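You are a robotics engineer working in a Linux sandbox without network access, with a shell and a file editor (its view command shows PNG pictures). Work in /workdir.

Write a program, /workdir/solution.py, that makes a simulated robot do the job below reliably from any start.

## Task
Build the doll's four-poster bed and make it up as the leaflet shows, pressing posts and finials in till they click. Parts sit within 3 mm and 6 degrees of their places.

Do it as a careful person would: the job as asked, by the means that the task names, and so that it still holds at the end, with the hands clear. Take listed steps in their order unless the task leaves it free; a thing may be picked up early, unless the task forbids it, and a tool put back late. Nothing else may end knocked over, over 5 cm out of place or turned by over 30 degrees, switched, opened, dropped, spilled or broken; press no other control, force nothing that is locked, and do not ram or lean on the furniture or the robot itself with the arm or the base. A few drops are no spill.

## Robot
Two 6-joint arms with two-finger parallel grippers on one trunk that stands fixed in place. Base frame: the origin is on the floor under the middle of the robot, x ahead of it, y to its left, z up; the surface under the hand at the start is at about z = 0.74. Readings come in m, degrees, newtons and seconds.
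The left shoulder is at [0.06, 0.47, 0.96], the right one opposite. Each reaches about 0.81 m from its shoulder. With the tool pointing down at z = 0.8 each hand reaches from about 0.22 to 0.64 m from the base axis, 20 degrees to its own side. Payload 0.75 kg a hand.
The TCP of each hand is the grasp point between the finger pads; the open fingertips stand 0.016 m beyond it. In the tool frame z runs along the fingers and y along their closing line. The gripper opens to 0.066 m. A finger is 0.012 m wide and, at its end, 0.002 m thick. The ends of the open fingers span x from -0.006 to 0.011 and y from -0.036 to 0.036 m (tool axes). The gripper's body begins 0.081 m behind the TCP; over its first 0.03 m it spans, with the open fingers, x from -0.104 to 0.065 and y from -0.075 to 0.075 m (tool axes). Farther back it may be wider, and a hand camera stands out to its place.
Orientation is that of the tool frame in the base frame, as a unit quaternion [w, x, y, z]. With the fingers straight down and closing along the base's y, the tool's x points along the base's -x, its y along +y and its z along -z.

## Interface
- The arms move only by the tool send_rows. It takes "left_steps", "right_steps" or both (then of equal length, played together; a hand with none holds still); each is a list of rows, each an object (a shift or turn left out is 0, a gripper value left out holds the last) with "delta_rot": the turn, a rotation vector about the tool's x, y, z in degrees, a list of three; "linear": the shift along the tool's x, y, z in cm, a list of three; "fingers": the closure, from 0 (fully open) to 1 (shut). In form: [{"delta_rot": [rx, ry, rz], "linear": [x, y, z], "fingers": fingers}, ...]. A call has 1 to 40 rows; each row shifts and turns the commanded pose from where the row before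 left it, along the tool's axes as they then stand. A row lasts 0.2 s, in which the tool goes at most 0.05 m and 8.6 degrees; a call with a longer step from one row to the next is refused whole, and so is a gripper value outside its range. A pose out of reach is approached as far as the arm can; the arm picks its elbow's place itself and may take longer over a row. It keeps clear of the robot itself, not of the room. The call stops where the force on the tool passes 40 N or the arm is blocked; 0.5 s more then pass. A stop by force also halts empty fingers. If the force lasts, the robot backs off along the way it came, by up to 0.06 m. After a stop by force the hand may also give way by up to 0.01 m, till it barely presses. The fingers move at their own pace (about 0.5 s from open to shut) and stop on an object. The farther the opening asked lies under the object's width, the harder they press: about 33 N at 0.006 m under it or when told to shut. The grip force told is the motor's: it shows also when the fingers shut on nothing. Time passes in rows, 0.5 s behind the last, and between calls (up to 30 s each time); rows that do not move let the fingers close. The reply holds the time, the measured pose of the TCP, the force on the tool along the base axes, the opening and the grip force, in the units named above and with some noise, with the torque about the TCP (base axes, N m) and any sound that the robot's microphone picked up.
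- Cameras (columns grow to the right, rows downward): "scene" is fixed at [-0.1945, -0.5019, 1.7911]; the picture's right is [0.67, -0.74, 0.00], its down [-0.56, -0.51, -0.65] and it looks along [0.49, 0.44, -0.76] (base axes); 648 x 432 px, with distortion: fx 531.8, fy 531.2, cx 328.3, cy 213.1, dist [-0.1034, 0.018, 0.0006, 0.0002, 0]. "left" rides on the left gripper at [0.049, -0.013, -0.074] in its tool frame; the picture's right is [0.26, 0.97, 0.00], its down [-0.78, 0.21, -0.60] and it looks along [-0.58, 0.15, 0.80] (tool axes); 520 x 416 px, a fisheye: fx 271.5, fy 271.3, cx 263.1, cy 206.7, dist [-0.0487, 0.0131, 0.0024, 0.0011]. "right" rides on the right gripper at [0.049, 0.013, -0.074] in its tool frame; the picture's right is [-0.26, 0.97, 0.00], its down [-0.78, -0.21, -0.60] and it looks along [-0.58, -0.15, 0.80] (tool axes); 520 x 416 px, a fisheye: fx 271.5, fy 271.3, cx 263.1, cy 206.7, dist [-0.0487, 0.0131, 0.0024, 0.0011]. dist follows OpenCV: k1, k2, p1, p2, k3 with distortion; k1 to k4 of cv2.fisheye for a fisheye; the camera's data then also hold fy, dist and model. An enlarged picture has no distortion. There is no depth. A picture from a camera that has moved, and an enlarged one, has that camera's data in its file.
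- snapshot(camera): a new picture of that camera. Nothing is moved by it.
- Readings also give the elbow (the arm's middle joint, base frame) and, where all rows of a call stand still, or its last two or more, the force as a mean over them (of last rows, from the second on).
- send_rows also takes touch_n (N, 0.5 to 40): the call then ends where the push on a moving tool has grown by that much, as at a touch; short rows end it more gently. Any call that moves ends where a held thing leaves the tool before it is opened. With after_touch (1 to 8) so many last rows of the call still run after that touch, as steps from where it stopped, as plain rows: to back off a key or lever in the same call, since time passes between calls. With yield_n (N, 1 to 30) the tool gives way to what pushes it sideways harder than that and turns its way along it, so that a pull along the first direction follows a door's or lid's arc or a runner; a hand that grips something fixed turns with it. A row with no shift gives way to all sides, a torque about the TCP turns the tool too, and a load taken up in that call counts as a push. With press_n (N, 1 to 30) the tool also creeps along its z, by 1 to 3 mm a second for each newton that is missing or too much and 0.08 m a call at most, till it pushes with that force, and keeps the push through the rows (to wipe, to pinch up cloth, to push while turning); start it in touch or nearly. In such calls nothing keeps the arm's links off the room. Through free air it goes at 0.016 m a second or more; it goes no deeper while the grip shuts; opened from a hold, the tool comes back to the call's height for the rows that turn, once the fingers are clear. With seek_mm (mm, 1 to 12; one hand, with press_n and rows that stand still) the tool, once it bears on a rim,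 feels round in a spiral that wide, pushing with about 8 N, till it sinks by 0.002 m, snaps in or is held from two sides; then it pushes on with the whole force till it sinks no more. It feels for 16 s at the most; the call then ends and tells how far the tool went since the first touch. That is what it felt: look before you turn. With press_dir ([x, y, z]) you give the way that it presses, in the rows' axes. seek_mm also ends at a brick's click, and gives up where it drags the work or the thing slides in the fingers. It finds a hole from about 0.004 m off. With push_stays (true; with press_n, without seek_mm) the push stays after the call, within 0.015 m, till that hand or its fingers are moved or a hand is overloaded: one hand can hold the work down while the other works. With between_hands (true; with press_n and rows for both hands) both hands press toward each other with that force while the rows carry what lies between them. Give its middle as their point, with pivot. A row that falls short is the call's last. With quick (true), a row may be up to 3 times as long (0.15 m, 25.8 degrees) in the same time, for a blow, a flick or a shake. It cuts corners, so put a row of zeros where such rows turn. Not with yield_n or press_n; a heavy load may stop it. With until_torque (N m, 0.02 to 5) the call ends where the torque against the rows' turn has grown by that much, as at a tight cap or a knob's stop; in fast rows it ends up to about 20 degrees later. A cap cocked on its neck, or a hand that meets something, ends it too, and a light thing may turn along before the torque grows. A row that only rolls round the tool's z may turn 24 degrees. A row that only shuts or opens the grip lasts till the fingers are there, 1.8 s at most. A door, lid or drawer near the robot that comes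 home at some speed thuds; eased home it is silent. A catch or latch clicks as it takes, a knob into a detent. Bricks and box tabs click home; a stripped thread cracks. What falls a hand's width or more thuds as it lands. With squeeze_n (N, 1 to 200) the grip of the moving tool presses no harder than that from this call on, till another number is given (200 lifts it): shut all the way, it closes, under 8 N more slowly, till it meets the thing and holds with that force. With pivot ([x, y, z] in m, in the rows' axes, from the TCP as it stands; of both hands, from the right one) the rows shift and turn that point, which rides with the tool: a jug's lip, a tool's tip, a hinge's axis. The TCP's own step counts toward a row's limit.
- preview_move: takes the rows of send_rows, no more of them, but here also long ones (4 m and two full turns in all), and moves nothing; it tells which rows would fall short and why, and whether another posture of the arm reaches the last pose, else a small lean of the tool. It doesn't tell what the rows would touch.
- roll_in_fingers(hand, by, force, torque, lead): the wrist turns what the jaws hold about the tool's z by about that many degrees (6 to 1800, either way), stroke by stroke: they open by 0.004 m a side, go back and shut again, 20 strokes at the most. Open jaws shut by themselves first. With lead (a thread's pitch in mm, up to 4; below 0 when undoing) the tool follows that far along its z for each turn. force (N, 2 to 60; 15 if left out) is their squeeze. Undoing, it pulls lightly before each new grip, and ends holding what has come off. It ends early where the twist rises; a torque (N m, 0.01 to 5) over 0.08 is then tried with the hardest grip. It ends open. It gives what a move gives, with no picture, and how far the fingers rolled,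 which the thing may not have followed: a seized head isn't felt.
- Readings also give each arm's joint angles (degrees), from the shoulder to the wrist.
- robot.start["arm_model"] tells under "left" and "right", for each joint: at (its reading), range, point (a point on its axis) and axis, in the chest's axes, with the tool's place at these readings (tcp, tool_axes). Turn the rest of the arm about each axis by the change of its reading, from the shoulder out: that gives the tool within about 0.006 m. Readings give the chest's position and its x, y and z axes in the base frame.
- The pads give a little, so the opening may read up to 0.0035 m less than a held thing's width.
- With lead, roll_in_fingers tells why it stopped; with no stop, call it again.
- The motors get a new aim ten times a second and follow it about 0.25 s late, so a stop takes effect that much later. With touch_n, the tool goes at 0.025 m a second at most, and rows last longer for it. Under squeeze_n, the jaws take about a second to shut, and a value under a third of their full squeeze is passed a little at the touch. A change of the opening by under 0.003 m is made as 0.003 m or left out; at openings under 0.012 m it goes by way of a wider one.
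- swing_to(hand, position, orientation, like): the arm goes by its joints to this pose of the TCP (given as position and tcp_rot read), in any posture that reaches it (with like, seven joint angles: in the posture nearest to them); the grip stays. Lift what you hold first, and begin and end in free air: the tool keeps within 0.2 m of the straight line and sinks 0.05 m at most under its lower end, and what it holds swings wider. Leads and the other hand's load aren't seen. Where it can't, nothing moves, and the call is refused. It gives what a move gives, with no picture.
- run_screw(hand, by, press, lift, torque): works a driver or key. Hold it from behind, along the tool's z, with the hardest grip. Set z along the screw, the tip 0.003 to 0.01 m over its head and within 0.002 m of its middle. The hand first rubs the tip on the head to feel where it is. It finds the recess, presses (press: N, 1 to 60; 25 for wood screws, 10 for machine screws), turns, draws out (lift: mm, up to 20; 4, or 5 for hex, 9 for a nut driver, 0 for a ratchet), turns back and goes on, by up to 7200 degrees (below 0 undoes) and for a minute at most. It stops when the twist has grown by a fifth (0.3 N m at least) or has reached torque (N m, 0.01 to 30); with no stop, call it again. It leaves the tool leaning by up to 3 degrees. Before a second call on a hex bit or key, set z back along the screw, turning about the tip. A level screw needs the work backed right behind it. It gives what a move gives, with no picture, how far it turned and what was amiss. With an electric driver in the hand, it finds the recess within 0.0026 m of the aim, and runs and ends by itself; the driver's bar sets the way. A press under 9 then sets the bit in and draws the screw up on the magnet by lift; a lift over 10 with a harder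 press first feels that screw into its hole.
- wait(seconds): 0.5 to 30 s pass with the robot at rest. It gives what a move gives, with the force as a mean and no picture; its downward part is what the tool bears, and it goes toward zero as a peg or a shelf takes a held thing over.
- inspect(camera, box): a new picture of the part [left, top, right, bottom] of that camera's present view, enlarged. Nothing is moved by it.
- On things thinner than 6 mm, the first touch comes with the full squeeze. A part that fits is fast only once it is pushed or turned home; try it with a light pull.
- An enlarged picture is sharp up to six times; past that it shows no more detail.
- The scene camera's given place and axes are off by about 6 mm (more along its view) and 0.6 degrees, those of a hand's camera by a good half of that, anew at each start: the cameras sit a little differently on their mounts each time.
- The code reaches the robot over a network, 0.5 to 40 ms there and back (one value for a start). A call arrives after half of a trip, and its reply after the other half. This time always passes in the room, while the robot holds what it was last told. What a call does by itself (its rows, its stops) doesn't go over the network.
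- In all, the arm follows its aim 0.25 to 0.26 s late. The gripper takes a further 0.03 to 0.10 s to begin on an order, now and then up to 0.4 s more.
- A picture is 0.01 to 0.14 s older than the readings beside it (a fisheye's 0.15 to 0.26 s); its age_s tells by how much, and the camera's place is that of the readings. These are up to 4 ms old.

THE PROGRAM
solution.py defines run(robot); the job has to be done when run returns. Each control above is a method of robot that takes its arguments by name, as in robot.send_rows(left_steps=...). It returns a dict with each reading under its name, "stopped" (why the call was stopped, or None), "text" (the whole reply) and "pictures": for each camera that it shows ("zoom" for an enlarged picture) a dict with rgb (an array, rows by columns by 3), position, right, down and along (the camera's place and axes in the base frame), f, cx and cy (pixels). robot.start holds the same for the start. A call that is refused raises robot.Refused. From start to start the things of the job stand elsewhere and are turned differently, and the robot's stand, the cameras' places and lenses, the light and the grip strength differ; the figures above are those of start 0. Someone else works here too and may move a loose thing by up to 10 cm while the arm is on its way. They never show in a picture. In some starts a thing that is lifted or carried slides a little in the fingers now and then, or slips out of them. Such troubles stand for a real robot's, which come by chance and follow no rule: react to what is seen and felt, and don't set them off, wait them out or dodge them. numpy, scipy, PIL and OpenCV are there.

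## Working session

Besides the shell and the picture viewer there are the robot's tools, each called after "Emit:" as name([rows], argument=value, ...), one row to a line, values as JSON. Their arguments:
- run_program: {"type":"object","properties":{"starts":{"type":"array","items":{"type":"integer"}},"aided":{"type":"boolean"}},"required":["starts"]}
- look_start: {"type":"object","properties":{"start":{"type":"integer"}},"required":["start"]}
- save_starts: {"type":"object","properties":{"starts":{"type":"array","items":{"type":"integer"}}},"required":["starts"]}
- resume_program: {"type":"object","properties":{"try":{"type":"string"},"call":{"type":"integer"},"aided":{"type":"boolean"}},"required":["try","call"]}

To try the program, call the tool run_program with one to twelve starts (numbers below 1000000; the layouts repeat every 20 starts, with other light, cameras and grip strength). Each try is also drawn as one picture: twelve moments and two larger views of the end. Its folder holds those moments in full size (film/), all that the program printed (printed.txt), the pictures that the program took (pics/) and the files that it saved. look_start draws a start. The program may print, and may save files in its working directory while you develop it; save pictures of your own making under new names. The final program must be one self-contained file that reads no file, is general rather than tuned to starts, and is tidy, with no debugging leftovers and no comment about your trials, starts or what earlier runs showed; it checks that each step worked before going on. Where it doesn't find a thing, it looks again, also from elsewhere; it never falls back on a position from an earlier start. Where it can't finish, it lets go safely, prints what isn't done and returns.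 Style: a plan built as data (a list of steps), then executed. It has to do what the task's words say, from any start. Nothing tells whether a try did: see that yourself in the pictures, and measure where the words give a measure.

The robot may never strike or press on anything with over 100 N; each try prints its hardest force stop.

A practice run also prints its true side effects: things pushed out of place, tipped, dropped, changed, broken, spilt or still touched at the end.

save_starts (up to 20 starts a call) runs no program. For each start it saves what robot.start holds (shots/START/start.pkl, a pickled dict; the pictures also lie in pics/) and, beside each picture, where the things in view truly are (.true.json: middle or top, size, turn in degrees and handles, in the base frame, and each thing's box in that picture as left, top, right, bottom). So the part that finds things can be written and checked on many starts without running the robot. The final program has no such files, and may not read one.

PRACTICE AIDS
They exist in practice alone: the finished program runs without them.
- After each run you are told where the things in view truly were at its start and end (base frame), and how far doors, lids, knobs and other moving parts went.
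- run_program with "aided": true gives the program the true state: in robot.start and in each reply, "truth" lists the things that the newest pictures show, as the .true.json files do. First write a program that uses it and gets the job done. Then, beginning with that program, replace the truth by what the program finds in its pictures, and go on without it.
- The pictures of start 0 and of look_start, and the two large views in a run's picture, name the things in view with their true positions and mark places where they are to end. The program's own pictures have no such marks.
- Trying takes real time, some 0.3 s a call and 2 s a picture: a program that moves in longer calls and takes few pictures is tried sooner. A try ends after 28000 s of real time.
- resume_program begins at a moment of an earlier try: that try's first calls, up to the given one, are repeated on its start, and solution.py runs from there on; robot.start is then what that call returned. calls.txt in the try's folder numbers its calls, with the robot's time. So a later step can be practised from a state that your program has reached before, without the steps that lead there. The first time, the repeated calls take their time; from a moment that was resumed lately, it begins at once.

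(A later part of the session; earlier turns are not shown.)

```bash
cd /workdir; cat src/f_arm.py
```

```text
# ---------------------------------------------------------------- an arm: what it reads, where it is, how it moves
class Trouble(Exception):
    """Something did not go as meant."""


class Offsets:
    """How the tool's true pose on the board follows from the joint readings; learnt from the pictures.

    The state holds five errors for each joint (fixed, by load, two by angle, and one that holds only
    near the present posture), then nudges of the arm's foot and of the tool.
    """
    NEARBY = np.radians(0.2)

    def __init__(self, hand):
        self.hand, self.base = hand, np.eye(4)
        self.state, self.posture = np.zeros(42), np.zeros(6)
        joints = np.radians(np.r_[[2] * 6, 0, 0.12, 0.3, 0.4, 0.4, 0.1, [0.3] * 12])
        self.covariance = block_diag(np.diag(joints ** 2), np.eye(6) * self.NEARBY ** 2,
                                     spread((12, 12, 6), (0.3, 0.3, 1)), spread(0.5, 0.4))

    def fading(self, q):
        return np.r_[np.ones(24), np.full(6, np.exp(-norm(q - self.posture) / np.radians(40))), np.ones(12)]

    def terms(self, q):
        return np.hstack([np.diag(t) for t in (np.ones(6), gravity_torques(self.hand, q), np.sin(q), np.cos(q), np.ones(6))])

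    def foot(self):
        shoulder = frame(SHOULDERS[self.hand])
        return self.base @ nudged(shoulder, self.state[30:36]) @ inv(shoulder)

    def joint_errors(self, q):
        return self.terms(q) @ (self.state * self.fading(q))[:30]

    def pose(self, q):
        return self.foot() @ tool_pose(self.hand, q + self.joint_errors(q)) @ nudged(np.eye(4), self.state[36:])

    def rough_joints(self, T):
        return joints_for(self.hand, inv(self.foot()) @ T @ inv(nudged(np.eye(4), self.state[36:])))

    def joints(self, T):
        q = rough = self.rough_joints(T)
        for _ in range(3):
            q = rough - self.joint_errors(q)
        return q

    def linearised(self, q):
        T, fading = tool_pose(self.hand, q), self.fading(q)
        lever = np.eye(6)
        lever[:3, 3:] = np.cross(np.eye(3), T[:3, 3] - SHOULDERS[self.hand]).T
        effect = np.c_[jacobian(self.hand, q) @ self.terms(q), lever, block_diag(T[:3, :3], T[:3, :3])]
        effect = block_diag(self.base[:3, :3], self.base[:3, :3]) @ effect
        return effect, self.covariance * np.outer(fading, fading) + np.diag((1 - fading ** 2) * self.NEARBY ** 2)

    def doubt(self, q):
        """The covariance of the pose at these readings."""
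        effect, covariance = self.linearised(q)
        return effect @ covariance @ effect.T + spread(0.15, 0.03)

    def learn(self, q, pose, doubt):
        """Take in that the pictures narrowed the pose at these readings to this, with that covariance."""
        prior = self.doubt(q)
        effect, covariance = self.linearised(q)
        gain = covariance @ effect.T @ np.linalg.inv(prior)
        self.state, self.posture = self.state * self.fading(q), q
        for _ in range(2):
            self.state = self.state + gain @ gap(self.pose(q), pose)
        self.covariance = covariance - gain @ (prior - doubt) @ gain.T * 0.98


class Lead:
    """How far each joint's command has to lie ahead of it, against sag and friction; learnt while moving."""
    SAG, FRICTION = np.radians([[0, 0.16, 0.15, 0.15, 0.15, 0], [0.35, 0.67, 0.48, 0.17, 0.15, 0.27]])

    def __init__(self, hand):
        self.hand, self.state = hand, np.r_[np.zeros(6), self.SAG, self.FRICTION]
        self.covariance = np.diag(np.radians(np.repeat([0.1, 0.06, 0.1], 6)) ** 2)

    def terms(self, q, way):
        return np.c_[np.eye(6), np.diag(-gravity_torques(self.hand, q)), np.diag(way + np.zeros(6))]

    def at(self, q, way):
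        return self.terms(q, way) @ self.state

    def scatter(self, q):
        """The covariance with which the joints take a new command."""
        to_joints = np.linalg.inv(jacobian(self.hand, q))
        return to_joints @ spread(0.33, 0.14) @ to_joints.T + np.radians(0.03) ** 2 * np.eye(6)

    def learn(self, q, aim, way, travel):
        drift = np.radians(np.repeat([0.01 + 0.08 * min(travel, 1), 0, 0.005 + 0.03 * min(travel, 1)], 6))
        self.covariance += np.diag(drift ** 2)
        moved = way != 0
        terms = self.terms(q, way)[moved]
        gain = self.covariance @ terms.T @ np.linalg.inv(terms @ self.covariance @ terms.T + self.scatter(q)[moved][:, moved])
        self.state += gain @ np.clip((aim - q)[moved] - terms @ self.state, *np.radians([-0.6, 0.6]))
        self.covariance -= gain @ terms @ self.covariance
        self.state[12:] = np.clip(self.state[12:], np.radians(0.05), self.FRICTION + np.radians(0.4))


class Arm:
    STIFFNESS = np.degrees([3.0, 4.6, 4.0, 1.0, 1.9, 0.5])
    DRAWS = np.random.default_rng(0).standard_normal((100, 6))

    def __init__(self, robot, hand):
        self.robot, self.hand, self.side = robot, hand, 1 if hand == "left" else -1
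        self.signs = np.where(AXES[:, 2] == 1, -self.side, 1)
        self.offsets, self.lead = Offsets(hand), Lead(hand)
        self.tool = Body(palm_solids(hand))
        self.camera = Body(local=camera_mount(hand), parent=self.tool)
        self.whole, self.mat_tone = View(robot.start["pictures"][hand], self.camera), None
        self.tips = [Body(FINGERS[side][:1], parent=self.tool) for side in SIDES]
        roots = [Body(FINGERS[side][1:], parent=tip) for side, tip in zip(SIDES, self.tips)]
        self.bodies = [self.tool, *self.tips, *roots]
        self.other, self.aim, self.clicked, self.shunned, self.goal = None, None, False, [], None
        self.held, self.hold, self.hold_opening = None, None, 0
        self.read(robot.start)

    def read(self, reply):
        """Take the readings: the joints are refined by the tool's position, which is given more finely."""
        q = np.radians(np.delete(reply[self.hand + "_joint angles"], 2)) * self.signs
        miss = reply[self.hand + "_position"] - tool_pose(self.hand, q)[:3, 3]
        J = jacobian(self.hand, q)[:3]
        self.q = q + J.T @ np.linalg.solve(J @ J.T + 0.1 ** 2 * np.eye(3), miss)
        self.opening = reply[self.hand + "_width"]
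        self.update()

    def update(self):
        self.tool.local = self.offsets.pose(self.q)
        for side, tip in zip(SIDES, self.tips):
            tip.local = frame(side * self.opening / 2 * Y)

    def call(self, control, **arguments):
        try:
            reply = control(**arguments)
        except self.robot.Refused as refusal:
            self.aim = None
            raise Trouble(f"the {self.hand} arm refused: {refusal}") from None
        self.read(reply)
        self.other.read(reply)
        self.clicked |= any(sound in str(reply.get("heard")) for sound in ("click", "snap"))
        for arm in (self, self.other):
            if arm.held and arm.opening < 0.4 * arm.hold_opening:
                part = arm.release()
                part.lose()
                raise Trouble(f"the {part.kind} has slipped out of the fingers")
        return reply

    def release(self):
        part, self.held = self.held, None
        part.local, part.parent = part.pose, None
        return part

    def reluctance(self, q):
        """A cost for joint angles near those that have led to trouble."""
        return sum(3 * np.exp(-(norm(q - bad) / 0.5) ** 2) for bad in self.shunned)

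    @property
    def pose(self):
        return self.tool.local

    def doubt(self):
        return self.offsets.doubt(self.q)

    def learn(self, doubt):
        self.offsets.learn(self.q, self.pose, doubt)
        self.update()

    def limbs(self, q):
        frames = self.offsets.foot() @ link_frames(self.hand, q + self.offsets.joint_errors(q))
        return [Body(solids, frames[j]) for j, solids in LIMB_SOLIDS.items()]

    def figure(self, q):
        """The bodies of the arm and of what it holds, as they would stand at these joint angles."""
        T = self.offsets.pose(q)
        bodies = hand_figure(self.hand, T, self.opening) + self.limbs(q)
        return bodies + [Body(self.held.solids, T @ self.held.local)] if self.held else bodies

    def take_command(self):
        """Set the command to where the arm stands, so that it is known again."""
        self.aim = self.q + self.lead.at(self.q, 0)
        T = tool_pose(self.hand, self.aim)
        x, y, z, w = Rotation.from_matrix(T[:3, :3]).as_quat().tolist()
        self.call(self.robot.swing_to, hand=self.hand, position=T[:3, 3].tolist(), orientation=[w, x, y, z],
                  like=np.insert(np.degrees(self.aim) * self.signs, 2, 0).tolist())

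    def send(self, aims, rest=1):
        """Take the command through these joint angles, a row for each, or more where they lie far apart."""
        rows = []
        if self.aim is None:
            self.take_command()
        last = self.aim
        for aim in np.clip(aims, *RANGES.T):
            for count in itertools.count(1):
                poses = [tool_pose(self.hand, q) for q in np.linspace(last, aim, count + 1)]
                steps = [inv(A) @ B for A, B in zip(poses, poses[1:])]
                if all(norm(D[:3, 3]) < 0.048 and norm(rotvec(D)) < np.radians(8.4) for D in steps):
                    break
            rows += [{"linear": (100 * D[:3, 3]).tolist(), "delta_rot": np.degrees(rotvec(D)).tolist()} for D in steps]
            last = aim
        rows += [{} for _ in range(rest)]
        self.aim = None
        for start in range(0, len(rows), 40):
            reply = self.call(self.robot.send_rows, **{self.hand + "_steps": rows[start:start + 40]})
            if reply["stopped"] or "out of reach" in reply["text"]:
                self.take_command()
                raise Trouble(f"the {self.hand} arm stopped: {reply['stopped'] or 'out of reach'}")
        self.aim = last

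    def follow(self, path, free=True):
        """Move the joints through these angles. Moves in free air teach the lead."""
        start, anchor, way, aims = self.q, self.q, np.zeros(6), []
        for q in path:
            going = np.abs(q - anchor) > np.radians(0.03)
            way, anchor = np.where(going, np.sign(q - anchor), way), np.where(going, q, anchor)
            aims.append(q + self.lead.at(q, way))
        self.send(aims)
        if free:
            self.lead.learn(self.q, self.aim, way, norm(self.q - start))

    def straight(self, T, step):
        """Joint angles along the straight way to a pose on the board."""
        way = gap(self.pose, T)
        count = int(max(norm(way[:3]), 0.2 * norm(way[3:])) / step) + 1
        path = np.array([self.offsets.joints(nudged(self.pose, way * k / count)) for k in range(1, count + 1)])
        if slack(path).min() < -3:
            raise Trouble(f"the {self.hand} arm cannot reach there")
        return path

    def move(self, T, step=8 * MM, free=True):
        self.follow(self.straight(T, step), free)

    def jacobian_at(self, point):
        """How the joints move a point of the tool (in its frame), in the board's axes."""
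        J = jacobian(self.hand, self.q + self.offsets.joint_errors(self.q))
        J = block_diag(self.offsets.base[:3, :3], self.offsets.base[:3, :3]) @ J
        J[:3] += np.cross(J[3:].T, self.pose[:3, :3] @ point).T
        return J

    def settle(self, T, point, size, within, tries=6):
        """Bring a point of the tool (in its frame) to where it lies in pose T; gives the miss that is left.

        A turn counts as the shift that it gives at this size, and height counts less than the level directions.
        Of all sets of joints, that one is moved which friction and scatter leave the best chance.
        """
        weights, least = np.array([1, 1, 0.4, size, size, size]), np.inf
        for attempt in range(tries + 1):
            miss = weights * gap(self.pose @ frame(point), T @ frame(point))
            least = min(least, norm(miss))
            if attempt == 3 and least > 3.5 * MM:
                raise Trouble(f"something is in the {self.hand} hand's way")
            if norm(miss) < within or attempt == tries:
                return norm(miss)
            J = weights[:, None] * self.jacobian_at(point)
            noise = self.DRAWS @ np.linalg.cholesky(self.lead.scatter(self.q) + np.radians(0.04) ** 2 * np.eye(6)).T
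            play, options = self.lead.state[12:], []
            for use, share in itertools.product(list(itertools.product((0, 1), repeat=6))[1:], (0.6, 1)):
                A = J * use
                step = share * np.linalg.solve(A.T @ A + 0.015 ** 2 * np.eye(6), A.T @ miss)
                command = step + np.sign(step) * (np.abs(step) > np.radians(0.03)) * play + noise
                options.append((norm(miss - (command - np.clip(command, -play, play)) @ J.T).mean(), step))
            self.follow([self.q + min(options, key=lambda option: option[0])[1]])

    def press(self, T, point, force):
        """Bear on pose T, so that a point of the tool (in its frame) pushes with this force."""
        q = self.offsets.joints(T)
        if slack(q) < -3:
            raise Trouble(f"the {self.hand} arm cannot press there")
        aim = q + self.lead.at(q, 0) + self.jacobian_at(point)[:3].T @ force / self.STIFFNESS
        count = int(norm(self.jacobian_at(point)[:3] @ (aim - self.aim)) / (3 * MM)) + 1
        self.send(np.linspace(self.aim, aim, count + 1)[1:], rest=3)

    def relax(self):
        """Take the load off, staying where the arm is."""
        self.send([self.q + self.lead.at(self.q, 0)], rest=2)

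    def grip(self, opening, squeeze=200):
        rows = [{"fingers": float(np.clip(1 - opening / FULL_OPENING, 0, 1))}]
        self.call(self.robot.send_rows, **{self.hand + "_steps": rows}, squeeze_n=squeeze)

    def picture(self, box=None):
        if box is None:
            reply = self.robot.snapshot(camera=self.hand)
        else:
            reply = self.robot.inspect(camera=self.hand, box=[int(edge) for edge in box])
        return View(next(iter(reply["pictures"].values())), self.camera)

    def close_up(self, points, margin=10):
        """A picture that is enlarged round these points of the board."""
        size = self.whole.size
        pixels = np.clip(self.whole.project(points), 0, size)
        half = np.clip(np.ptp(pixels, axis=0) / 2 + margin, 40, 170)
        half = np.maximum(half, 0.7 * half.max())
        middle = np.clip((pixels.min(0) + pixels.max(0)) / 2, half, size - half)
        return self.picture(np.r_[middle - half, middle + half])
```

```bash
cd /workdir; cat src/g_find.py
```

```text
# ---------------------------------------------------------------- finding things whose place is not known
CELL = 1.6 * MM
SPAN = np.array([way for way in itertools.product((-1, 0, 1), repeat=3) if np.abs(way).sum() == 2])
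GROUNDS = ("mat", "table", "brink")
ROUGHLY, CLOSELY = (4, 3, 2, 1.2, 0.7, 0.4), (1.3, 0.7, 0.35, 0.2)


def edge_field(image):
    """Each edge's strength, pointing at twice its angle, so that its two ways agree."""
    dx, dy = (cv2.Sobel(image, cv2.CV_32F, *order, scale=1 / 8).reshape(*image.shape[:2], -1) for order in ((1, 0), (0, 1)))
    return np.stack([(dx * dx - dy * dy).sum(-1), (2 * dx * dy).sum(-1)], -1)


class Overhead:
    """A square of a picture, laid flat on the board, with the bodies that are known blanked out."""

    def __init__(self, view, bodies, centre, half):
        self.eye, self.centre, self.cells = view.origin, np.r_[centre[:2], 0], int(half / CELL)
        steps = np.arange(-self.cells, self.cells + 1) * CELL
        points = self.centre + np.stack([*np.meshgrid(steps, steps), np.zeros((len(steps),) * 2)], -1)
        view = view.reduced(1.5 * norm(self.centre - self.eye) / CELL / view.f[0])
        pixels = view.project(points)
        self.tone = view.tone(pixels).astype(np.float32)
        material = cast(bodies, self.eye, unit(points[::2, ::2] - self.eye).reshape(-1, 3))[1].reshape(self.cells + 1, -1)
        material = material.repeat(2, 0).repeat(2, 1)[:-1, :-1]
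        self.free = view.shows(pixels) & ndimage.binary_erosion(np.isin(material, GROUNDS), border_value=1)
        self.ground = material
        field = edge_field(self.tone * np.float32([2, 1.5, 1]))
        self.edges = field / (norm(field) + 0.06 ** 2)[..., None]
        ripple = cv2.medianBlur(np.abs(self.tone[..., 2] - cv2.GaussianBlur(self.tone[..., 2], (0, 0), 1.2)), 5)
        self.striped = 1 - 1 / (1 + (ndimage.grey_opening(ripple, 9) / 0.012) ** 4)

    def looks_like(self, material):
        grain = {"ticking": self.striped, "linen": 1 - self.striped, "mat": 1 - self.striped, "table": 1 - self.striped}
        return likeness(self.tone, material) * grain.get(material, 1)

    def draw(self, solids, pose, reach, value):
        """A picture of this size round the middle, with each solid filled with its value."""
        image = np.zeros((2 * reach + 1,) * 2, np.uint8)
        for solid in sorted(solids, key=lambda solid: apply(pose, solid.points)[:, 2].max()):
            points = apply(pose, solid.points)
            flat = self.eye + (points - self.eye) * (self.eye[2] / (self.eye[2] - points[:, 2:]))
            cells = (flat - self.centre)[:, :2] / CELL + reach
            cv2.fillConvexPoly(image, cv2.convexHull((16 * cells).astype(np.int32)), value(solid), shift=4)
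        return image

    def blank(self, body):
        self.free &= cv2.dilate(self.draw(body.solids, body.pose, self.cells, lambda solid: 1), np.ones((3, 3))) == 0

    def search(self, solids, rest, yaws, count):
        """The likeliest poses of these solids, lying as in `rest` and turned by any of the yaws, with their scores."""
        solids = [solid for solid in solids if solid.material != "hole"]
        corners = apply(rest, np.concatenate([solid.points for solid in solids]))
        middle = (corners.min(0) + corners.max(0)) / 2

        def pose_at(spot, yaw):
            return frame(self.eye + (spot - self.eye) * (1 - middle[2] / self.eye[2]), turn(Z, yaw)) @ shifted(rest, -middle)

        materials = sorted({solid.material for solid in solids})
        ground = np.where(self.ground == "mat", self.looks_like("mat"), self.looks_like("table"))
        inner = sum(ndimage.binary_erosion(self.free & (self.ground == name), iterations=2) for name in GROUNDS)
        maps = [cv2.GaussianBlur((self.edges[..., k] * inner).astype(np.float32), (0, 0), 1.2) for k in (0, 1)]
        maps += [((self.looks_like(material) - 0.5 * ground) * self.free).astype(np.float32) for material in materials]
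        reach, scores = int(1.2 * norm(corners - middle).max() / CELL) + 4, []
        for yaw in yaws:
            stencil = self.draw(solids, pose_at(self.centre, yaw), reach, lambda solid: materials.index(solid.material) + 1)
            shape = (stencil > 0).astype(np.float32)
            rim = cv2.dilate(shape, np.ones((7, 7))) - cv2.dilate(shape, np.ones((3, 3)))
            edges = edge_field(cv2.GaussianBlur(shape, (0, 0), 0.8))
            kernels = [1.5 * edges[..., k] / norm(edges).sum() for k in (0, 1)]
            kernels += [(own / max(own.sum(), 1) - 0.6 * rim / rim.sum()) / len(materials)
                        for own in (stencil == k + 1 for k in range(len(materials)))]
            scores.append(sum(cv2.filter2D(a, -1, b.astype(np.float32), borderType=cv2.BORDER_CONSTANT)
                              for a, b in zip(maps, kernels)))
        best, turned_by = np.max(scores, 0), np.argmax(scores, 0)
        peaks = np.argwhere(best == ndimage.maximum_filter(best, max(reach // 2, 9)))
        peaks = peaks[np.argsort(-best[tuple(peaks.T)])[:count]]
        return [(best[i, j], pose_at(self.centre + CELL * np.array([j - self.cells, i - self.cells, 0]), yaws[turned_by[i, j]]))
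                for i, j in peaks]


AWAY = frame([0, 0, -1])


class Part(Body):
    """A piece of the kit. `doubt` is the covariance of its local pose, `merit` how well it was last seen."""

    def __init__(self, kind, pose=AWAY, merit=0):
        super().__init__(SHAPES[kind], pose)
        self.kind, self.doubt, self.merit, self.placed = kind, spread(1, 1), merit, False
        self.home, self.trace = pose, None
        self.corners = np.concatenate([solid.points for solid in self.solids])
        self.middle = (self.corners.min(0) + self.corners.max(0)) / 2

    def lose(self):
        """Give up the part's pose, and keep only the spot on the board over which it was."""
        self.trace = self.centre * [1, 1, 0]
        self.local, self.merit = AWAY, 0

    @property
    def centre(self):
        return apply(self.pose, self.middle)

    @property
    def marks(self):
        """A dozen points that span the part."""
        return apply(self.pose, self.corners[np.unique((self.corners @ SPAN.T).argmax(0))])

    @property
    def carried(self):
        return self.parent is not None and not self.placed

    def unsure(self, mm, degrees):
        """A covariance for the part's pose, from how far it may be shifted, and turned about its middle or the grip."""
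        pivot = PADS - self.local[:3, 3] if self.carried else self.local[:3, :3] @ self.middle
        lever = np.eye(6)
        lever[:3, 3:] = np.cross(np.eye(3), pivot)
        return lever @ spread(mm, degrees) @ lever.T


def colour_match(view, bodies, part):
    """How well the picture's colours fit the part where it should show, and on how many points."""
    pixels = view.project(apply(part.pose, part.corners))
    grid = np.stack(np.meshgrid(*np.linspace(pixels.min(0), pixels.max(0), 24).T), -1).reshape(-1, 2)
    grid = grid[view.shows(grid)]
    if not len(grid):
        return 0, 0
    _, material, _, owner = cast(bodies, view.origin, view.rays(grid))
    tone, own = view.tone(grid[None])[0], owner == bodies.index(part)
    return sum(likeness(tone[own & (material == name)], name).sum() for name in set(material[own])), own.sum()


def merit(views, bodies, part, counts):
    """From 0 to 1: how well the pictures bear out that the part is there."""
    hits, total = counts[part]
    match, points = np.sum([colour_match(view, bodies, part) for view in views], 0)
    return hits / (total + 3) * (0.5 + 0.5 * match / (points + 1))


def best_fit(views, bodies, part, starts, reaches):
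    """Fit a part from each of several (pose, spread in mm, spread in degrees, weight); leave it at the best, and give its merit."""
    bodies, results = [*(body for body in bodies if body is not part), part], []
    for part.local, mm, degrees, weight in starts:
        doubts, counts = fit(views, bodies, [part], {part: part.unsure(mm, degrees)}, reaches)
        results.append((weight * merit(views, bodies, part, counts), part.local, doubts[part]))
    best, part.local, part.doubt = max(results, key=lambda result: result[0])
    return best


def ways_to_lie(part, pose, eye):
    """Starts for fitting a part that was seen about here: on the mat, on the table, or leaning between them."""
    middle, corners = apply(pose, part.middle), apply(pose, part.corners)
    beyond = (np.abs(corners[:, :2]) - BOARD_HALF).max(0)
    lowered = (middle - eye) / (eye - middle)[2] * -TABLE_Z * MM
    poses = [pose, frame(middle, turn(Z, 180)) @ shifted(pose, -middle)] if KINDS[part.kind].lopsided else [pose]
    starts = []
    for start in poses:
        if (np.abs(middle[:2]) < BOARD_HALF + 6 * MM).all():
            starts.append((start, (5, 5, 0.3), (0.5, 0.5, 12), 1))
        if (np.abs(middle[:2]) > BOARD_HALF).any():
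            starts.append((shifted(start, lowered), (5, 5, 0.3), (0.5, 0.5, 12), 1))
        if (np.abs(middle[:2]) > BOARD_HALF - 7 * MM).any():
            outward = np.sign(middle) * np.eye(3)[beyond.argmax()]
            for tilt in np.degrees(np.array([1, 2]) * -TABLE_Z * MM / np.ptp(corners @ outward)):
                leaning = frame(middle + 0.4 * lowered, turn(np.cross(Z, outward), min(tilt, 45))) @ shifted(start, -middle)
                starts.append((leaning, (5, 5, 2), 8, 0.95))
    return starts


def detect(view, overhead, bodies, kind, count):
    """Up to so many parts of this kind that a picture shows, the likeliest first."""
    yaws = range(0, KINDS[kind].yaw_period, KINDS[kind].yaw_step)
    seen = [entry for rest in KINDS[kind].rests for entry in overhead.search(SHAPES[kind], rest, yaws, count + 1)]
    found = []
    for score, pose in sorted(seen, key=lambda entry: -entry[0])[:count + 1]:
        if score > 0.6:
            part = Part(kind)
            part.merit = score * best_fit([view], bodies, part, ways_to_lie(part, pose, view.origin), (1.5, 1, 0.6, 0.35))
            found.append(part)
    return sorted((part for part in found if part.merit > 0.3), key=lambda part: -part.merit)[:count]
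```

```bash
cd /workdir; cat src/h_room.py
```

```text
# ---------------------------------------------------------------- the two arms among the things
PARKED = np.radians([0, -25, 115, 0, 80, 0])
UPPER_PICTURE, FINGER_PICTURE = (90, 0, 430, 250), (120, 90, 400, 330)


def travelled(hand, path):
    """How far the hand has gone at each point of a path of joint angles; turning counts too."""
    poses = np.array([tool_pose(hand, q) for q in path])
    steps = norm(np.diff(poses[:, :3, 3], axis=0)) + 0.09 * norm(np.diff(poses[:, :3, :3], axis=0).reshape(-1, 9))
    return np.r_[0, np.cumsum(steps)]


def paced(hand, corners, pace):
    """Joint angles along a path, each with its distance from the start and the end; pace gives the step from these."""
    fine = np.concatenate([np.linspace(a, b, 12) for a, b in zip(corners, corners[1:])])
    along, at, stops = travelled(hand, fine), 0, []
    while at < along[-1]:
        at = min(at + pace(at, along[-1] - at), along[-1])
        stops.append((np.array([np.interp(at, along, joint) for joint in fine.T]), at, along[-1] - at))
    return stops


def raised(hand, q, height):
    """Joint angles that hold the hand higher, and a little nearer to the shoulder."""
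    T = tool_pose(hand, q)
    lifted = joints_for(hand, shifted(T, height * (Z - 0.2 * unit(T[:3, 3] - SHOULDERS[hand]))))
    if slack(lifted) > 0 and np.abs(lifted - q).max() < 0.8:
        return lifted
    return np.clip(q + height * np.array([0, -2.3, 1, 0, 1, 0]), *LIMITS.T)


class Room:
    def __init__(self, robot):
        self.robot, self.parts = robot, []
        self.board, self.surround, self.bed = Body(board_solids()), Body(surround_solids()), Part("bed", np.eye(4))
        self.deck = robot_solids()
        self.bed.doubt = self.bed.unsure((0.2, 0.2, 0.02), (0.01, 0.01, 0.05))
        self.ground = Obstacles([Body(self.board.solids[:2] + self.surround.solids[:1])])
        self.arms = [Arm(robot, hand) for hand in HANDS]
        self.arms[0].other, self.arms[1].other = self.arms[::-1]

    def things(self, *without):
        """All that stands or lies about."""
        return [self.board, self.surround, Body(self.deck, self.arms[0].offsets.foot()), self.bed,
                *(part for part in self.parts if not part.carried and part not in without)]

    def obstacles(self, part):
        """All that rises from the ground, but for this part."""
        return Obstacles([Body(self.board.solids[2:] + self.surround.solids[2:]), *self.things(part)[2:]])

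    def bodies(self):
        return [self.board, self.surround, self.bed, *self.parts, *self.arms[0].bodies, *self.arms[1].bodies]

    # ------------------------------------------------ moving
    def route(self, arm, goal):
        """Corners of a way to the goal that keeps clear of everything, the more so the farther from its ends."""
        tests = [(Obstacles(self.things()), 16 * MM), (Obstacles(arm.other.figure(arm.other.q)), 35 * MM)]
        ends = [[obstacles.clearance(arm.figure(q), most) - 1.5 * MM for q in (arm.q, goal)] for obstacles, most in tests]
        if ends[1][1] < 15 * MM:
            return None
        heights = sorted(itertools.product((0, 0.04, 0.08, 0.14, 0.22), repeat=2), key=sum)
        for (share, growth), (up, down) in itertools.product([(1, 0.15), (0.6, 0.04)], heights):
            corners = [arm.q, raised(arm.hand, arm.q, up), raised(arm.hand, goal, down), goal]
            stops = paced(arm.hand, corners, lambda gone, left: np.clip(0.5 * min(gone, left), 6 * MM, 22 * MM))
            if all(obstacles.clear(figure, share * min(most, first + growth * gone, last + growth * left))
                   for q, gone, left in sorted(stops, key=lambda stop: min(stop[1:])) for figure in [arm.figure(q)]
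                   for (obstacles, most), (first, last) in zip(tests, ends)):
                return corners
        return None

    def clearings(self, arm):
        """Chances to find a way: as things stand, and after the other arm, if it is free, and this one have been parked."""
        yield
        for mover in (arm.other, arm):
            if (mover is arm or not mover.held) and np.abs(mover.q - PARKED).max() > 0.1:
                corners = self.route(mover, PARKED)
                if corners:
                    self.drive(mover, corners)
                    yield

    def travel(self, arm, goal, then=()):
        """Take an arm to these joint angles; the other makes room for that, and for the postures that follow."""
        arm.goal = goal
        for _ in self.clearings(arm):
            other = Obstacles(arm.other.figure(arm.other.q))
            corners = all(other.clear(arm.figure(q), 25 * MM) for q in then) and self.route(arm, goal)
            if corners:
                return self.drive(arm, corners)
        raise Trouble(f"the {arm.hand} arm has no free way")

    def drive(self, arm, corners):
        stops = paced(arm.hand, corners, lambda gone, left: np.clip(0.5 * min(gone + 0.01, left), 8 * MM, 46 * MM))
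        arm.goal = corners[-1]
        arm.follow([q for q, _, _ in stops] or corners[-1:])

    def vantages(self, arm, point, distance, steep, marks=(), across=None, bearing=None):
        """Joint angles from which the arm's camera sees a point over its fingers, about so many degrees downward, best first.

        The marks should not be hidden; the sight should cross the direction `across`, and head along `bearing`.
        """
        sight = arm.camera.local[:3, :3] @ turn(X, 22) @ Z
        level = unit(np.cross(sight, X))
        to_tool = np.c_[sight, level, np.cross(sight, level)].T
        options = np.array(list(itertools.product(range(-180, 180, 15), steep + np.array([0, -10, 10, -20, -32]),
                                                  (0, -30, 30, -60, 60), distance * np.array([1, 1.2, 1.5]))))
        looks = Rotation.from_euler("ZYX", options[:, :3], degrees=True).as_matrix()
        eyes = point - options[:, 3:] * looks[:, :, 0]
        poses = np.tile(np.eye(4), (len(options), 1, 1))
        poses[:, :3, :3] = looks @ to_tool
        poses[:, :3, 3] = eyes - poses[:, :3, :3] @ arm.camera.local[:3, 3]
        q = arm.offsets.rough_joints(poses)
        cost = np.abs(options[:, 1] - steep) / 25 + 2 * (options[:, 3] / distance - 1) + 0.15 * norm(q - arm.q)
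        cost += 0.15 * np.abs(q[:, 3]) + 0.1 * np.abs(q[:, 5]) + arm.reluctance(q)
        if across is not None:
            cost += 2.5 * (unit(looks[:, :, 0] * [1, 1, 0]) @ unit(across)) ** 2
        if bearing is not None:
            cost += 1 - looks[:, :, 0] @ bearing
        usable = np.flatnonzero((slack(q) > 5) & (options[:, 1] > 12))
        hiders = [body for body in self.bodies() if not body.rides_on(arm.tool)]
        things, other = Obstacles(self.things()), Obstacles(arm.other.figure(arm.other.q))
        queue, hidden, given = [(cost[i], False, i) for i in usable], {}, []
        heapq.heapify(queue)
        while queue:
            total, final, i = heapq.heappop(queue)
            if not final:
                key = tuple(eyes[i].round(4))
                if len(marks) and key not in hidden:
                    hidden[key] = (cast(hiders, eyes[i], unit(marks - eyes[i]))[0] < norm(marks - eyes[i]) - 12 * MM).mean()
                heapq.heappush(queue, (total + 5 * hidden.get(key, 0), True, i))
            elif all(np.abs(q[i] - q[j]).max() > 0.5 for j in given):
                joints = arm.offsets.joints(poses[i])
                figure = arm.figure(joints)
                if slack(joints) > 2 and things.clear(figure, 25 * MM) and other.clear(figure, 35 * MM):
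                    given.append(i)
                    yield joints

    def aim_camera(self, arm, point, distance, steep, **wishes):
        for _ in self.clearings(arm):
            for goal in itertools.islice(self.vantages(arm, point, distance, steep, **wishes), 5):
                corners = self.route(arm, goal)
                if corners:
                    return self.drive(arm, corners)
        raise Trouble(f"the {arm.hand} camera cannot be brought to look there")

    # ------------------------------------------------ looking
    def take(self, arm, view):
        """Find the mat's tone in a new picture."""
        view.balance(self.bodies(), arm.mat_tone)
        if view.mat is None:
            raise Trouble(f"the {arm.hand} camera does not see the board")
        return view

    def locate(self, views, parts=(), reaches=CLOSELY):
        """Refine the poses of the bed, these parts and the arms whose cameras took the views; gives the counts of edges."""
        parts = [self.bed, *parts]
        arms = [arm for arm in self.arms if any(view.camera is arm.camera for view in views) or arm.held in parts]
        fitted = [self.board, *(part for part in self.parts if part.placed), *parts]
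        if len(arms) > 1:
            fitted += [tip for arm in arms for tip in arm.tips]
        unknowns = {**{arm.tool: arm.doubt() for arm in arms}, **{part: part.doubt for part in parts}}
        doubts, counts = fit(views, self.bodies(), fitted, unknowns, reaches)
        for arm in arms:
            arm.learn(doubts[arm.tool])
        for part in parts:
            part.doubt = doubts[part]
        self.shove(0.15)
        return counts

    def shove(self, mm):
        """Allow for the bed having slid by about so much."""
        self.bed.doubt = self.bed.doubt + self.bed.unsure((mm, mm, 0), (0, 0, 0.4 * mm))

    def look(self, arms, points, part, reaches=CLOSELY, others=()):
        """Take a close-up of these points from each of the arms, and refine what it shows; gives the part's merit.

        Where the part shows poorly, it is also tried in the other poses.
        """
        arms[0].call(self.robot.wait, seconds=0.5)
        views = [arm.close_up(points) for arm in arms]
        counts = self.locate([self.take(arm, view) for arm, view in zip(arms, views)], [part], reaches)
        seen = merit(views, self.bodies(), part, counts)
        if len(others) and seen < 0.6 * part.merit:
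            starts = [(part.local, 0.5, 1, 1), *((pose, 3, 6, 0.8) for pose in others)]
            seen = best_fit([view.held_still() for view in views], self.bodies(), part, starts, ROUGHLY[1:])
        return seen

    def view_of(self, arm, point, distance, steep, **wishes):
        """Go and take a wide picture of a point, and find from it where the arm stands."""
        self.aim_camera(arm, point, distance, steep, **wishes)
        view = self.take(arm, arm.picture(UPPER_PICTURE))
        self.locate([view], reaches=ROUGHLY[1:])
        return view

    def arm_for(self, point):
        return min(self.arms, key=lambda arm: norm(apply(arm.offsets.base, SHOULDERS[arm.hand]) - point))

    def scan(self, point, parts, phantoms=(), **wishes):
        """Look round a point for these parts; each find replaces the one that it is, or else the least sure one."""
        view = self.view_of(self.arm_for(point), point, 0.3, 75, **wishes)
        bodies = [body for body in self.bodies() if body not in parts]
        overhead = Overhead(view, bodies, point, 0.17)
        for phantom in phantoms:
            overhead.blank(phantom)
        for kind in dict.fromkeys(part.kind for part in parts):
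            wanted = [part for part in parts if part.kind == kind]
            for found in detect(view, overhead, bodies, kind, len(wanted)):
                part = min(wanted, key=lambda part: (norm(part.centre - found.centre) > 12 * MM, part.merit))
                if found.merit > part.merit:
                    part.local, part.doubt, part.merit = found.local, found.doubt, found.merit
                    wanted.remove(part)
                if found.merit > 0.45:
                    overhead.blank(found)

    def find_board(self, arm):
        """Look for the bed on its plate, and set the arm's idea of the board by it."""
        for x, y in [(0.55, 0), (0.55, 0.15 * arm.side), (0.42, 0)]:
            arm.offsets.base = frame([-x, -y, -0.75])
            arm.update()
            self.aim_camera(arm, np.zeros(3), 0.38, 70)
            view = arm.picture()
            view.balance([self.board, self.bed])
            if view.mat is None:
                continue
            arm.mat_tone = view.mat
            overhead = Overhead(view, [self.surround, *arm.bodies], np.zeros(3), 0.27)
            overhead.ground[:] = "mat"
            (score, pose), = overhead.search(self.bed.solids, np.eye(4), range(-18, 19, 4), 1)
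            arm.offsets.base = inv(pose) @ arm.offsets.base
            arm.update()
            counts = fit([view], self.bodies(), [self.board, self.bed], {arm.tool: arm.doubt()}, ROUGHLY)[1]
            hits, total = np.sum(list(counts.values()), 0)
            if hits > max(100, 0.35 * total):
                return view
        raise Trouble("the board is not to be seen")

    def calibrate(self, arm):
        """Learn how the camera sits on the hand, from the fingers at two openings, and where the hand is."""
        view = self.find_board(arm)
        seen, doubt = arm.camera.pose, spread(5, 0.35)
        for opening in (FULL_OPENING, 0.012):
            arm.grip(opening)
            fingers = self.take(arm, arm.picture(FINGER_PICTURE))
            doubt = fit([fingers], arm.bodies, arm.tips, {arm.camera: doubt}, ROUGHLY)[0][arm.camera] + spread(0.2, 0.01)
        arm.tool.local = seen @ inv(arm.camera.local)
        arm.learn(spread(1.5, 0.25))
        arm.grip(FULL_OPENING)
```

```bash
cd /workdir; cat src/i_plan.py
```

```text
# ---------------------------------------------------------------- choosing grips and postures
Grips = collections.namedtuple("Grips", "poses widths costs fits")


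def pinches(anchors, closing, width, tilts, depth=None, floor=None, leans=(0,), cost=0.0):
    """Grips at these points of a part (mm), closing along that axis and tilted from straight down about it.

    The fingertips reach `depth` past the point, or down to the height `floor`.
    """
    for anchor, tilt, lean, flip in itertools.product(anchors, tilts, leans, SIDES):
        R = turn(closing, tilt) @ np.c_[np.cross(flip * closing, -Z), flip * closing, -Z] @ turn(X, lean)
        drop = 5 * abs(R[2, 0]) + width / 2 * abs(R[2, 1])
        past = depth if floor is None else min((anchor[2] - floor - drop) / -R[2, 2], 10)
        yield frame((anchor + past * R[:, 2]) * MM - R @ TIP, R), width * MM, cost + abs(lean) / 6 + abs(tilt) / 300


def lying(rest, grips):
    """Grips that were given for a part as it lies in this pose, in the part's own frame."""
    return [(inv(rest) @ pose, width, cost) for pose, width, cost in grips]


def grip_choices(kind):
    flat, steep = range(-50, 51, 10), range(-75, 76, 15)
    if kind == "trundle":
        for a in SIDES:
            yield from pinches([(x, 47.75 * a, 11) for x in (-5, 8, 20)], Y, 2.9, flat, floor=4)
        yield from pinches([(-37.3, 0, 9.3)], Y, 10, range(-60, 51, 10), floor=2)
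    elif kind in PANEL_HOLDERS:
        top = SHAPES[kind][0].points[:, 2].max() / MM
        yield from pinches([(0, 0, top - 9)], X, 4, steep, depth=5)
        yield from pinches([(0, y, top - 12) for y in (-14, 14)], X, 4, steep, depth=4, cost=0.3)
        yield from pinches([(0, y, top - 10) for y in (-21, 21)], X, 4, [-75, -65, -55, 55, 65, 75], depth=3, cost=1.2)
        yield from lying(ON_ITS_FACE, pinches([(top - 13, 0, 2)], Y, 53.6, range(-60, 61, 10), floor=0.4, cost=1.5))
    elif kind == "mattress":
        for y in (0, -15, 15, -30, 30):
            yield from pinches([(0, y, 12)], X, 56, flat, floor=7, leans=(0, -5, 5), cost=abs(y) / 40)
        yield from pinches([(0, y, 9) for y in (-25, 0, 25)], X, 56, flat[1::2], floor=2, leans=(-9, 9), cost=0.5)
    elif kind == "quilt":
        for y in (0, -12, 12, -24, 24):
            yield from pinches([(0, y, 4.5)], X, 56, flat, floor=0.8, cost=abs(y) / 40)
    elif kind == "pillow":
        yield from pinches([(0, 0, 6)], X, 44, range(-60, 61, 10), floor=1.2, leans=(0, -5, 5))
        yield from pinches([(x, 0, 6) for x in (0, -8, 8)], Y, 26, range(-60, 61, 10), floor=1.2, leans=(0, -8, 8))
    elif kind == "canopy":
        yield from pinches([(x, 0, 10) for x in (-12, 0, 12)], Y, 5.8, range(-60, 61, 10), floor=2)
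        for a in SIDES:
            yield from pinches([(36 * a, y, 10) for y in (-45, -20, 20, 45)], X, 3.8, flat, floor=2, cost=0.8)
            yield from pinches([(x, 68 * a, 10) for x in (-10, 10)], Y, 3.8, flat, floor=2, cost=1.2)
    elif kind == "post":
        for depth, cost in ((8, 0), (3, 0.6)):
            yield from pinches([(0, 0, z) for z in (88, 74)], Y, 10, range(-50, -101, -10), depth, cost=cost)
        yield from lying(ON_ITS_SIDE, pinches([(33, 0, 6)], Y, 11.8, flat[::2], floor=1.5, cost=1))
    else:
        for depth in (5, 3.5, 2, 1):
            yield from pinches([(0, 0, 17.5)], Y, 11.8, range(-20, -101, -10), depth, cost=(5 - depth) / 4)
        for x, closing, width, cost in ((17, Y, 11.8, 0.8), (8.5, Y, 10.8, 1.4), (1.2, Y, 6, 2), (13.1, X, 26.3, 1.6)):
            yield from lying(ON_ITS_SIDE, pinches([(x, 0, 6)], closing, width, range(-45, 46, 15), floor=1.5, cost=cost))
        yield from lying(ON_ITS_SIDE, pinches([(17, 0, 6)], Y, 11.8, range(-30, 31, 15), floor=1.5, leans=(-14, 14)))


@functools.cache
def grips_for(kind):
    poses, widths, costs = map(np.array, zip(*grip_choices(kind)))
    part = Obstacles([Body(SHAPES[kind])])

    @functools.cache
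    def fits(number):
        """Whether the hand keeps off the part itself, but for the pads."""
        figure = hand_figure("left", poses[number], widths[number] + 4 * MM)
        return part.clear(figure[:2], 0.6 * MM) and part.clear(figure[2:], 5 * MM)

    return Grips(poses, widths, costs, fits)


def stances(poses, width, costs):
    """Poses of the hand on a part that are known to fit it."""
    return Grips(np.array(poses), np.full(len(poses), width), np.array(costs, float), lambda number: True)


def alike(kind, pose):
    """The poses that a part cannot be told from, as far as they matter for gripping it."""
    spins = KINDS[kind].spins
    if kind in ROUND and abs(pose[2, 2]) > 0.9:
        spins = range(0, 360, 15)
    elif kind in ROUND:
        spins = np.degrees(np.arctan2(-pose[2, 1], -pose[2, 0])) + np.array(spins)
    return [pose @ frame(R=turn(Z, spin)) for spin in spins]


def posture_cost(q):
    """How awkward these joint angles are; infinite where they leave no room for corrections."""
    room = np.degrees(np.minimum(q - LIMITS[:, 0], LIMITS[:, 1] - q))
    cost = (np.maximum(1 - room / 22, 0) ** 2).sum(-1) * 2.5 + 0.15 * np.abs(q[..., 3]) + 0.04 * np.abs(q[..., 5])
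    return np.where(slack(q) > 4, cost + 0.5 * np.maximum(8 - slack(q), 0), np.inf)


class Stations:
    """The hand's poses for each pose of a part and each grip, with their costs; these are checked only on demand."""

    def __init__(self, room, arm, part, poses, costs, grips):
        self.arm, self.poses, self.widths = arm, np.array(poses), grips.widths
        self.tools = self.poses[:, None] @ grips.poses
        q = arm.offsets.rough_joints(self.tools) - arm.offsets.joint_errors(arm.q)
        self.cost = np.reshape(costs, (-1, 1)) + posture_cost(q) + arm.reluctance(q) + np.maximum(-self.tools[..., 2, 0] - 0.2, 0)
        palm = np.concatenate([solid.points for solid in palm_solids(arm.hand)])
        self.cost[(self.tools[..., 2, :3] @ palm.T).min(-1) + self.tools[..., 2, 3] < TABLE_Z * MM] = np.inf
        self.checked = np.zeros(self.cost.shape, bool)
        self.ground, self.others = room.ground, room.obstacles(part)

    def check(self, i, n):
        self.checked[i, n] = True
        self.cost[i, n] += crowding(self.arm, self.tools[i, n], self.widths[n], self.ground, self.others)


def room_to_open(arm, T, width, ground, others):
    """How wide the fingers can open at this pose, on a part of this width: the more the better; None if not at all."""
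    for margin, spare in np.array([(11, 2), (8, 1.5), (6, 1), (4.5, 0.5)]) * MM:
        opening = min(width + margin, FULL_OPENING) if width else 0
        fingers = hand_figure(arm.hand, T, opening)[:2]
        if ground.clear(fingers, 0.2 * MM) and others.clear(fingers, spare):
            return opening
    return None


def crowding(arm, T, width, ground, others):
    """A cost for how near the hand, shut on the part or open, comes to things at this pose and on its ways there and away."""
    wide = room_to_open(arm, T, width, ground, others)
    if wide is None or not ground.clear([Body(palm_solids(arm.hand), T)], 4 * MM):
        return np.inf
    least = 6 * MM
    for shift, opening in [(0 * Z, wide), (0 * Z, width), (0.025 * Z, width), (-0.018 * T[:3, 2], wide), (-STAND_OFF * T[:3, 2], wide)]:
        q = arm.offsets.joints(shifted(T, shift))
        figure = hand_figure(arm.hand, shifted(T, shift), opening)
        least = others.clearance(figure[:2], least, 0.5 * MM)
        if least < 0.5 * MM or slack(q) < 1:
            return np.inf
        least = others.clearance(figure[2:] + arm.limbs(q), least + 3 * MM, 3.5 * MM) - 3 * MM
    tight = max(1 - (wide - width) / (10 * MM), 0) if width else 0
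    return np.inf if least < 0.5 * MM else 1.2 * (1 - least / (6 * MM)) ** 2 + 2 * tight


STAND_OFF = 35 * MM
Transfer = collections.namedtuple("Transfer", "cost arm width start take goal leave")


def cheapest(pairs, grips, limit=np.inf):
    """The best way to carry a part between the stations of one of these pairs, if it costs under the limit."""
    usable = grips.costs.copy()
    for _ in range(1500):
        totals = np.array([usable + a.cost.min(0) + b.cost.min(0) for a, b in pairs])
        k, n = np.unravel_index(totals.argmin(), totals.shape)
        if not totals[k, n] < limit:
            break
        (a, b), (i, j) = pairs[k], (stations.cost[:, n].argmin() for stations in pairs[k])
        if not grips.fits(n):
            usable[n] = np.inf
        elif not b.checked[j, n]:
            b.check(j, n)
        elif not a.checked[i, n]:
            a.check(i, n)
        else:
            return Transfer(totals[k, n], a.arm, grips.widths[n], a.poses[i], a.tools[i, n], b.poses[j], b.tools[j, n])
    return None


def transfer(room, part, starts, goals, limit=np.inf):
    """The best way to carry a part from one of these (pose, cost) to one of those."""
    grips = grips_for(part.kind)
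    pairs = [[Stations(room, arm, part, *zip(*ends), grips) for ends in (starts, goals)] for arm in room.arms]
    return cheapest(pairs, grips, limit)


def station(room, arms, part, goals, grips):
    """The best way for one of these arms to stand on a part in one of these (pose, cost)."""
    way = cheapest([2 * [Stations(room, arm, part, *zip(*goals), grips)] for arm in arms], grips._replace(costs=2 * grips.costs))
    return way and way._replace(cost=way.cost / 2)


def leaving(room, arm, goals):
    """The best of these (pose, cost) in which an arm can leave its part, as it holds it now."""
    return station(room, [arm], arm.held, goals, stances([inv(arm.held.local)], arm.opening, [0]))


def lay_bys(room, part):
    """Poses on the bare mat, clear of everything, where a part can be put down to take it anew."""
    rest, others, found = KINDS[part.kind].rests[0], room.obstacles(part), []
    for x, y in itertools.product(np.arange(-0.12, 0.13, 0.04), np.arange(-0.32, 0.33, 0.04)):
        for yaw in range(0, 360, 30):
            pose = frame([x, y, 0], turn(Z, yaw)) @ shifted(rest, -apply(rest, part.middle) * [1, 1, 0])
            corners = apply(pose, part.corners)
            low, high = corners.min(0), corners.max(0)
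            apart = (np.abs(others.centres - (low + high) / 2) - others.halves - (high - low) / 2)[:, :2].max(1).min()
            if apart > 10 * MM and (np.abs(corners[:, :2]) < BOARD_HALF - 15 * MM).all():
                found.append((pose, max(1 - apart / (30 * MM), 0)))
    return found


def cheapest_each(room, part, poses, others):
    """For each of many poses, roughly what it costs to carry a part between there and one of the others."""
    grips = grips_for(part.kind)
    return np.min([(Stations(room, arm, part, poses, np.zeros(len(poses)), grips).cost + grips.costs
                    + Stations(room, arm, part, *zip(*others), grips).cost.min(0)).min(1) for arm in room.arms], 0)


def plan(room, part, goals):
    """How to take a part: for one of the goals (pose, cost), or else for a lay-by from which it gets there."""
    starts = [(pose, 0) for pose in alike(part.kind, part.pose)]
    direct = transfer(room, part, starts, goals)
    if direct and direct.cost < 4:
        return direct, True
    poses, costs = map(np.array, zip(*lay_bys(room, part)))
    costs = costs + cheapest_each(room, part, poses, starts)
    for _ in range(8):
        onward = transfer(room, part, list(zip(poses, costs)), goals, direct.cost if direct else np.inf)
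        if onward is None:
            break
        first = transfer(room, part, starts, [(onward.start, 0)])
        if first:
            return first, False
        costs[norm((poses - onward.start).reshape(len(poses), -1)) < 0.07] = np.inf
    if direct is None:
        raise Trouble(f"no grip brings the {part.kind} to its place")
    return direct, True


def fingertip_stances(grips, opening, height):
    """The hand's poses, each moved along x till what is under this height of it just touches the plane x = 0."""
    poses = []
    for pose in grips:
        tips = np.concatenate([apply(finger.pose, finger.solids[0].wire) for finger in hand_figure("left", pose, opening)[:2]])
        poses.append(shifted(pose, -tips[tips[:, 2] < height, 0].max() * X))
    return poses


def pushes(part):
    """Pushes at the side of a lying part: the frames in which each begins and ends, and the poses that the part goes through."""
    floor, radius = part.marks[:, 2].min(), norm((part.marks - part.centre)[:, :2]).max()
    for yaw, offset in itertools.product(range(0, 360, 15), np.linspace(-0.7, 0.7, 9)):
        R = turn(Z, yaw)
        origin = part.centre + R @ [-radius - MM, offset * radius, 0]
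        (depth,), _, (normal,), _ = cast([part], origin, R.T[:1])
        if normal @ R[:, 0] < -0.9:
            start = frame(np.r_[(origin + depth * R[:, 0])[:2], floor], R)
            touch, step, poses = start[:3, 3], 10 * MM * R[:, 0], [part.pose]
            for _ in range(5):
                lever = (touch - apply(poses[-1], part.middle)) * [1, 1, 0]
                swing = np.degrees(np.cross(lever, step)[2] / (lever @ lever + (0.55 * radius) ** 2))
                poses, touch = [*poses, frame(touch + step, turn(Z, swing)) @ shifted(poses[-1], -touch)], touch + step
                yield shifted(start, -0.8 * step), frame(touch, R), poses


def nudging(room, part):
    """A push that makes an awkward part easy to take, and the pose that it leads to; None where none is needed or helps."""
    grips, others = grips_for(part.kind), room.obstacles(part)

    def taking(pose):
        way = station(room, room.arms, part, [(like, 0) for like in alike(part.kind, pose)], grips)
        return way.cost if way else np.inf

    limit = min(taking(part.pose) - 1.5, 4)
    if limit < 3 or part.centre[2] > 12 * MM:
        return None
    hands = [frame(R=turn(Z, yaw)) @ pose for yaw in range(-90, 91, 30)
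             for pose, _, _ in pinches([(0, 0, 5)], Y, 0, range(-45, 1, 15), floor=2)]
    tips = stances(fingertip_stances(hands, 0, np.ptp(part.marks[:, 2])), 0, np.zeros(len(hands)))
    options, least = list(pushes(part)), others.clearance([part], 3 * MM) - MM
    ends = [alike(part.kind, poses[-1])[0] for _, _, poses in options]
    costs = np.min([(Stations(room, arm, part, ends, 0, grips).cost + grips.costs).min(1) for arm in room.arms], 0)
    for k in np.argsort(costs + [0.15 * len(poses) for _, _, poses in options])[:300]:
        start, end, poses = options[k]
        inside = (np.abs(apply(poses[-1], part.middle)[:2]) < np.maximum(BOARD_HALF - 0.02, np.abs(part.centre[:2]))).all()
        if costs[k] < limit and inside and all(others.clear([Body(part.solids, pose)], least) for pose in poses[1:]):
            way = cheapest([[Stations(room, arm, part, [pose], 0, tips) for pose in (start, end)] for arm in room.arms], tips, 5)
            if way and taking(poses[-1]) < limit:
                return way, poses[-1]
    return None
```

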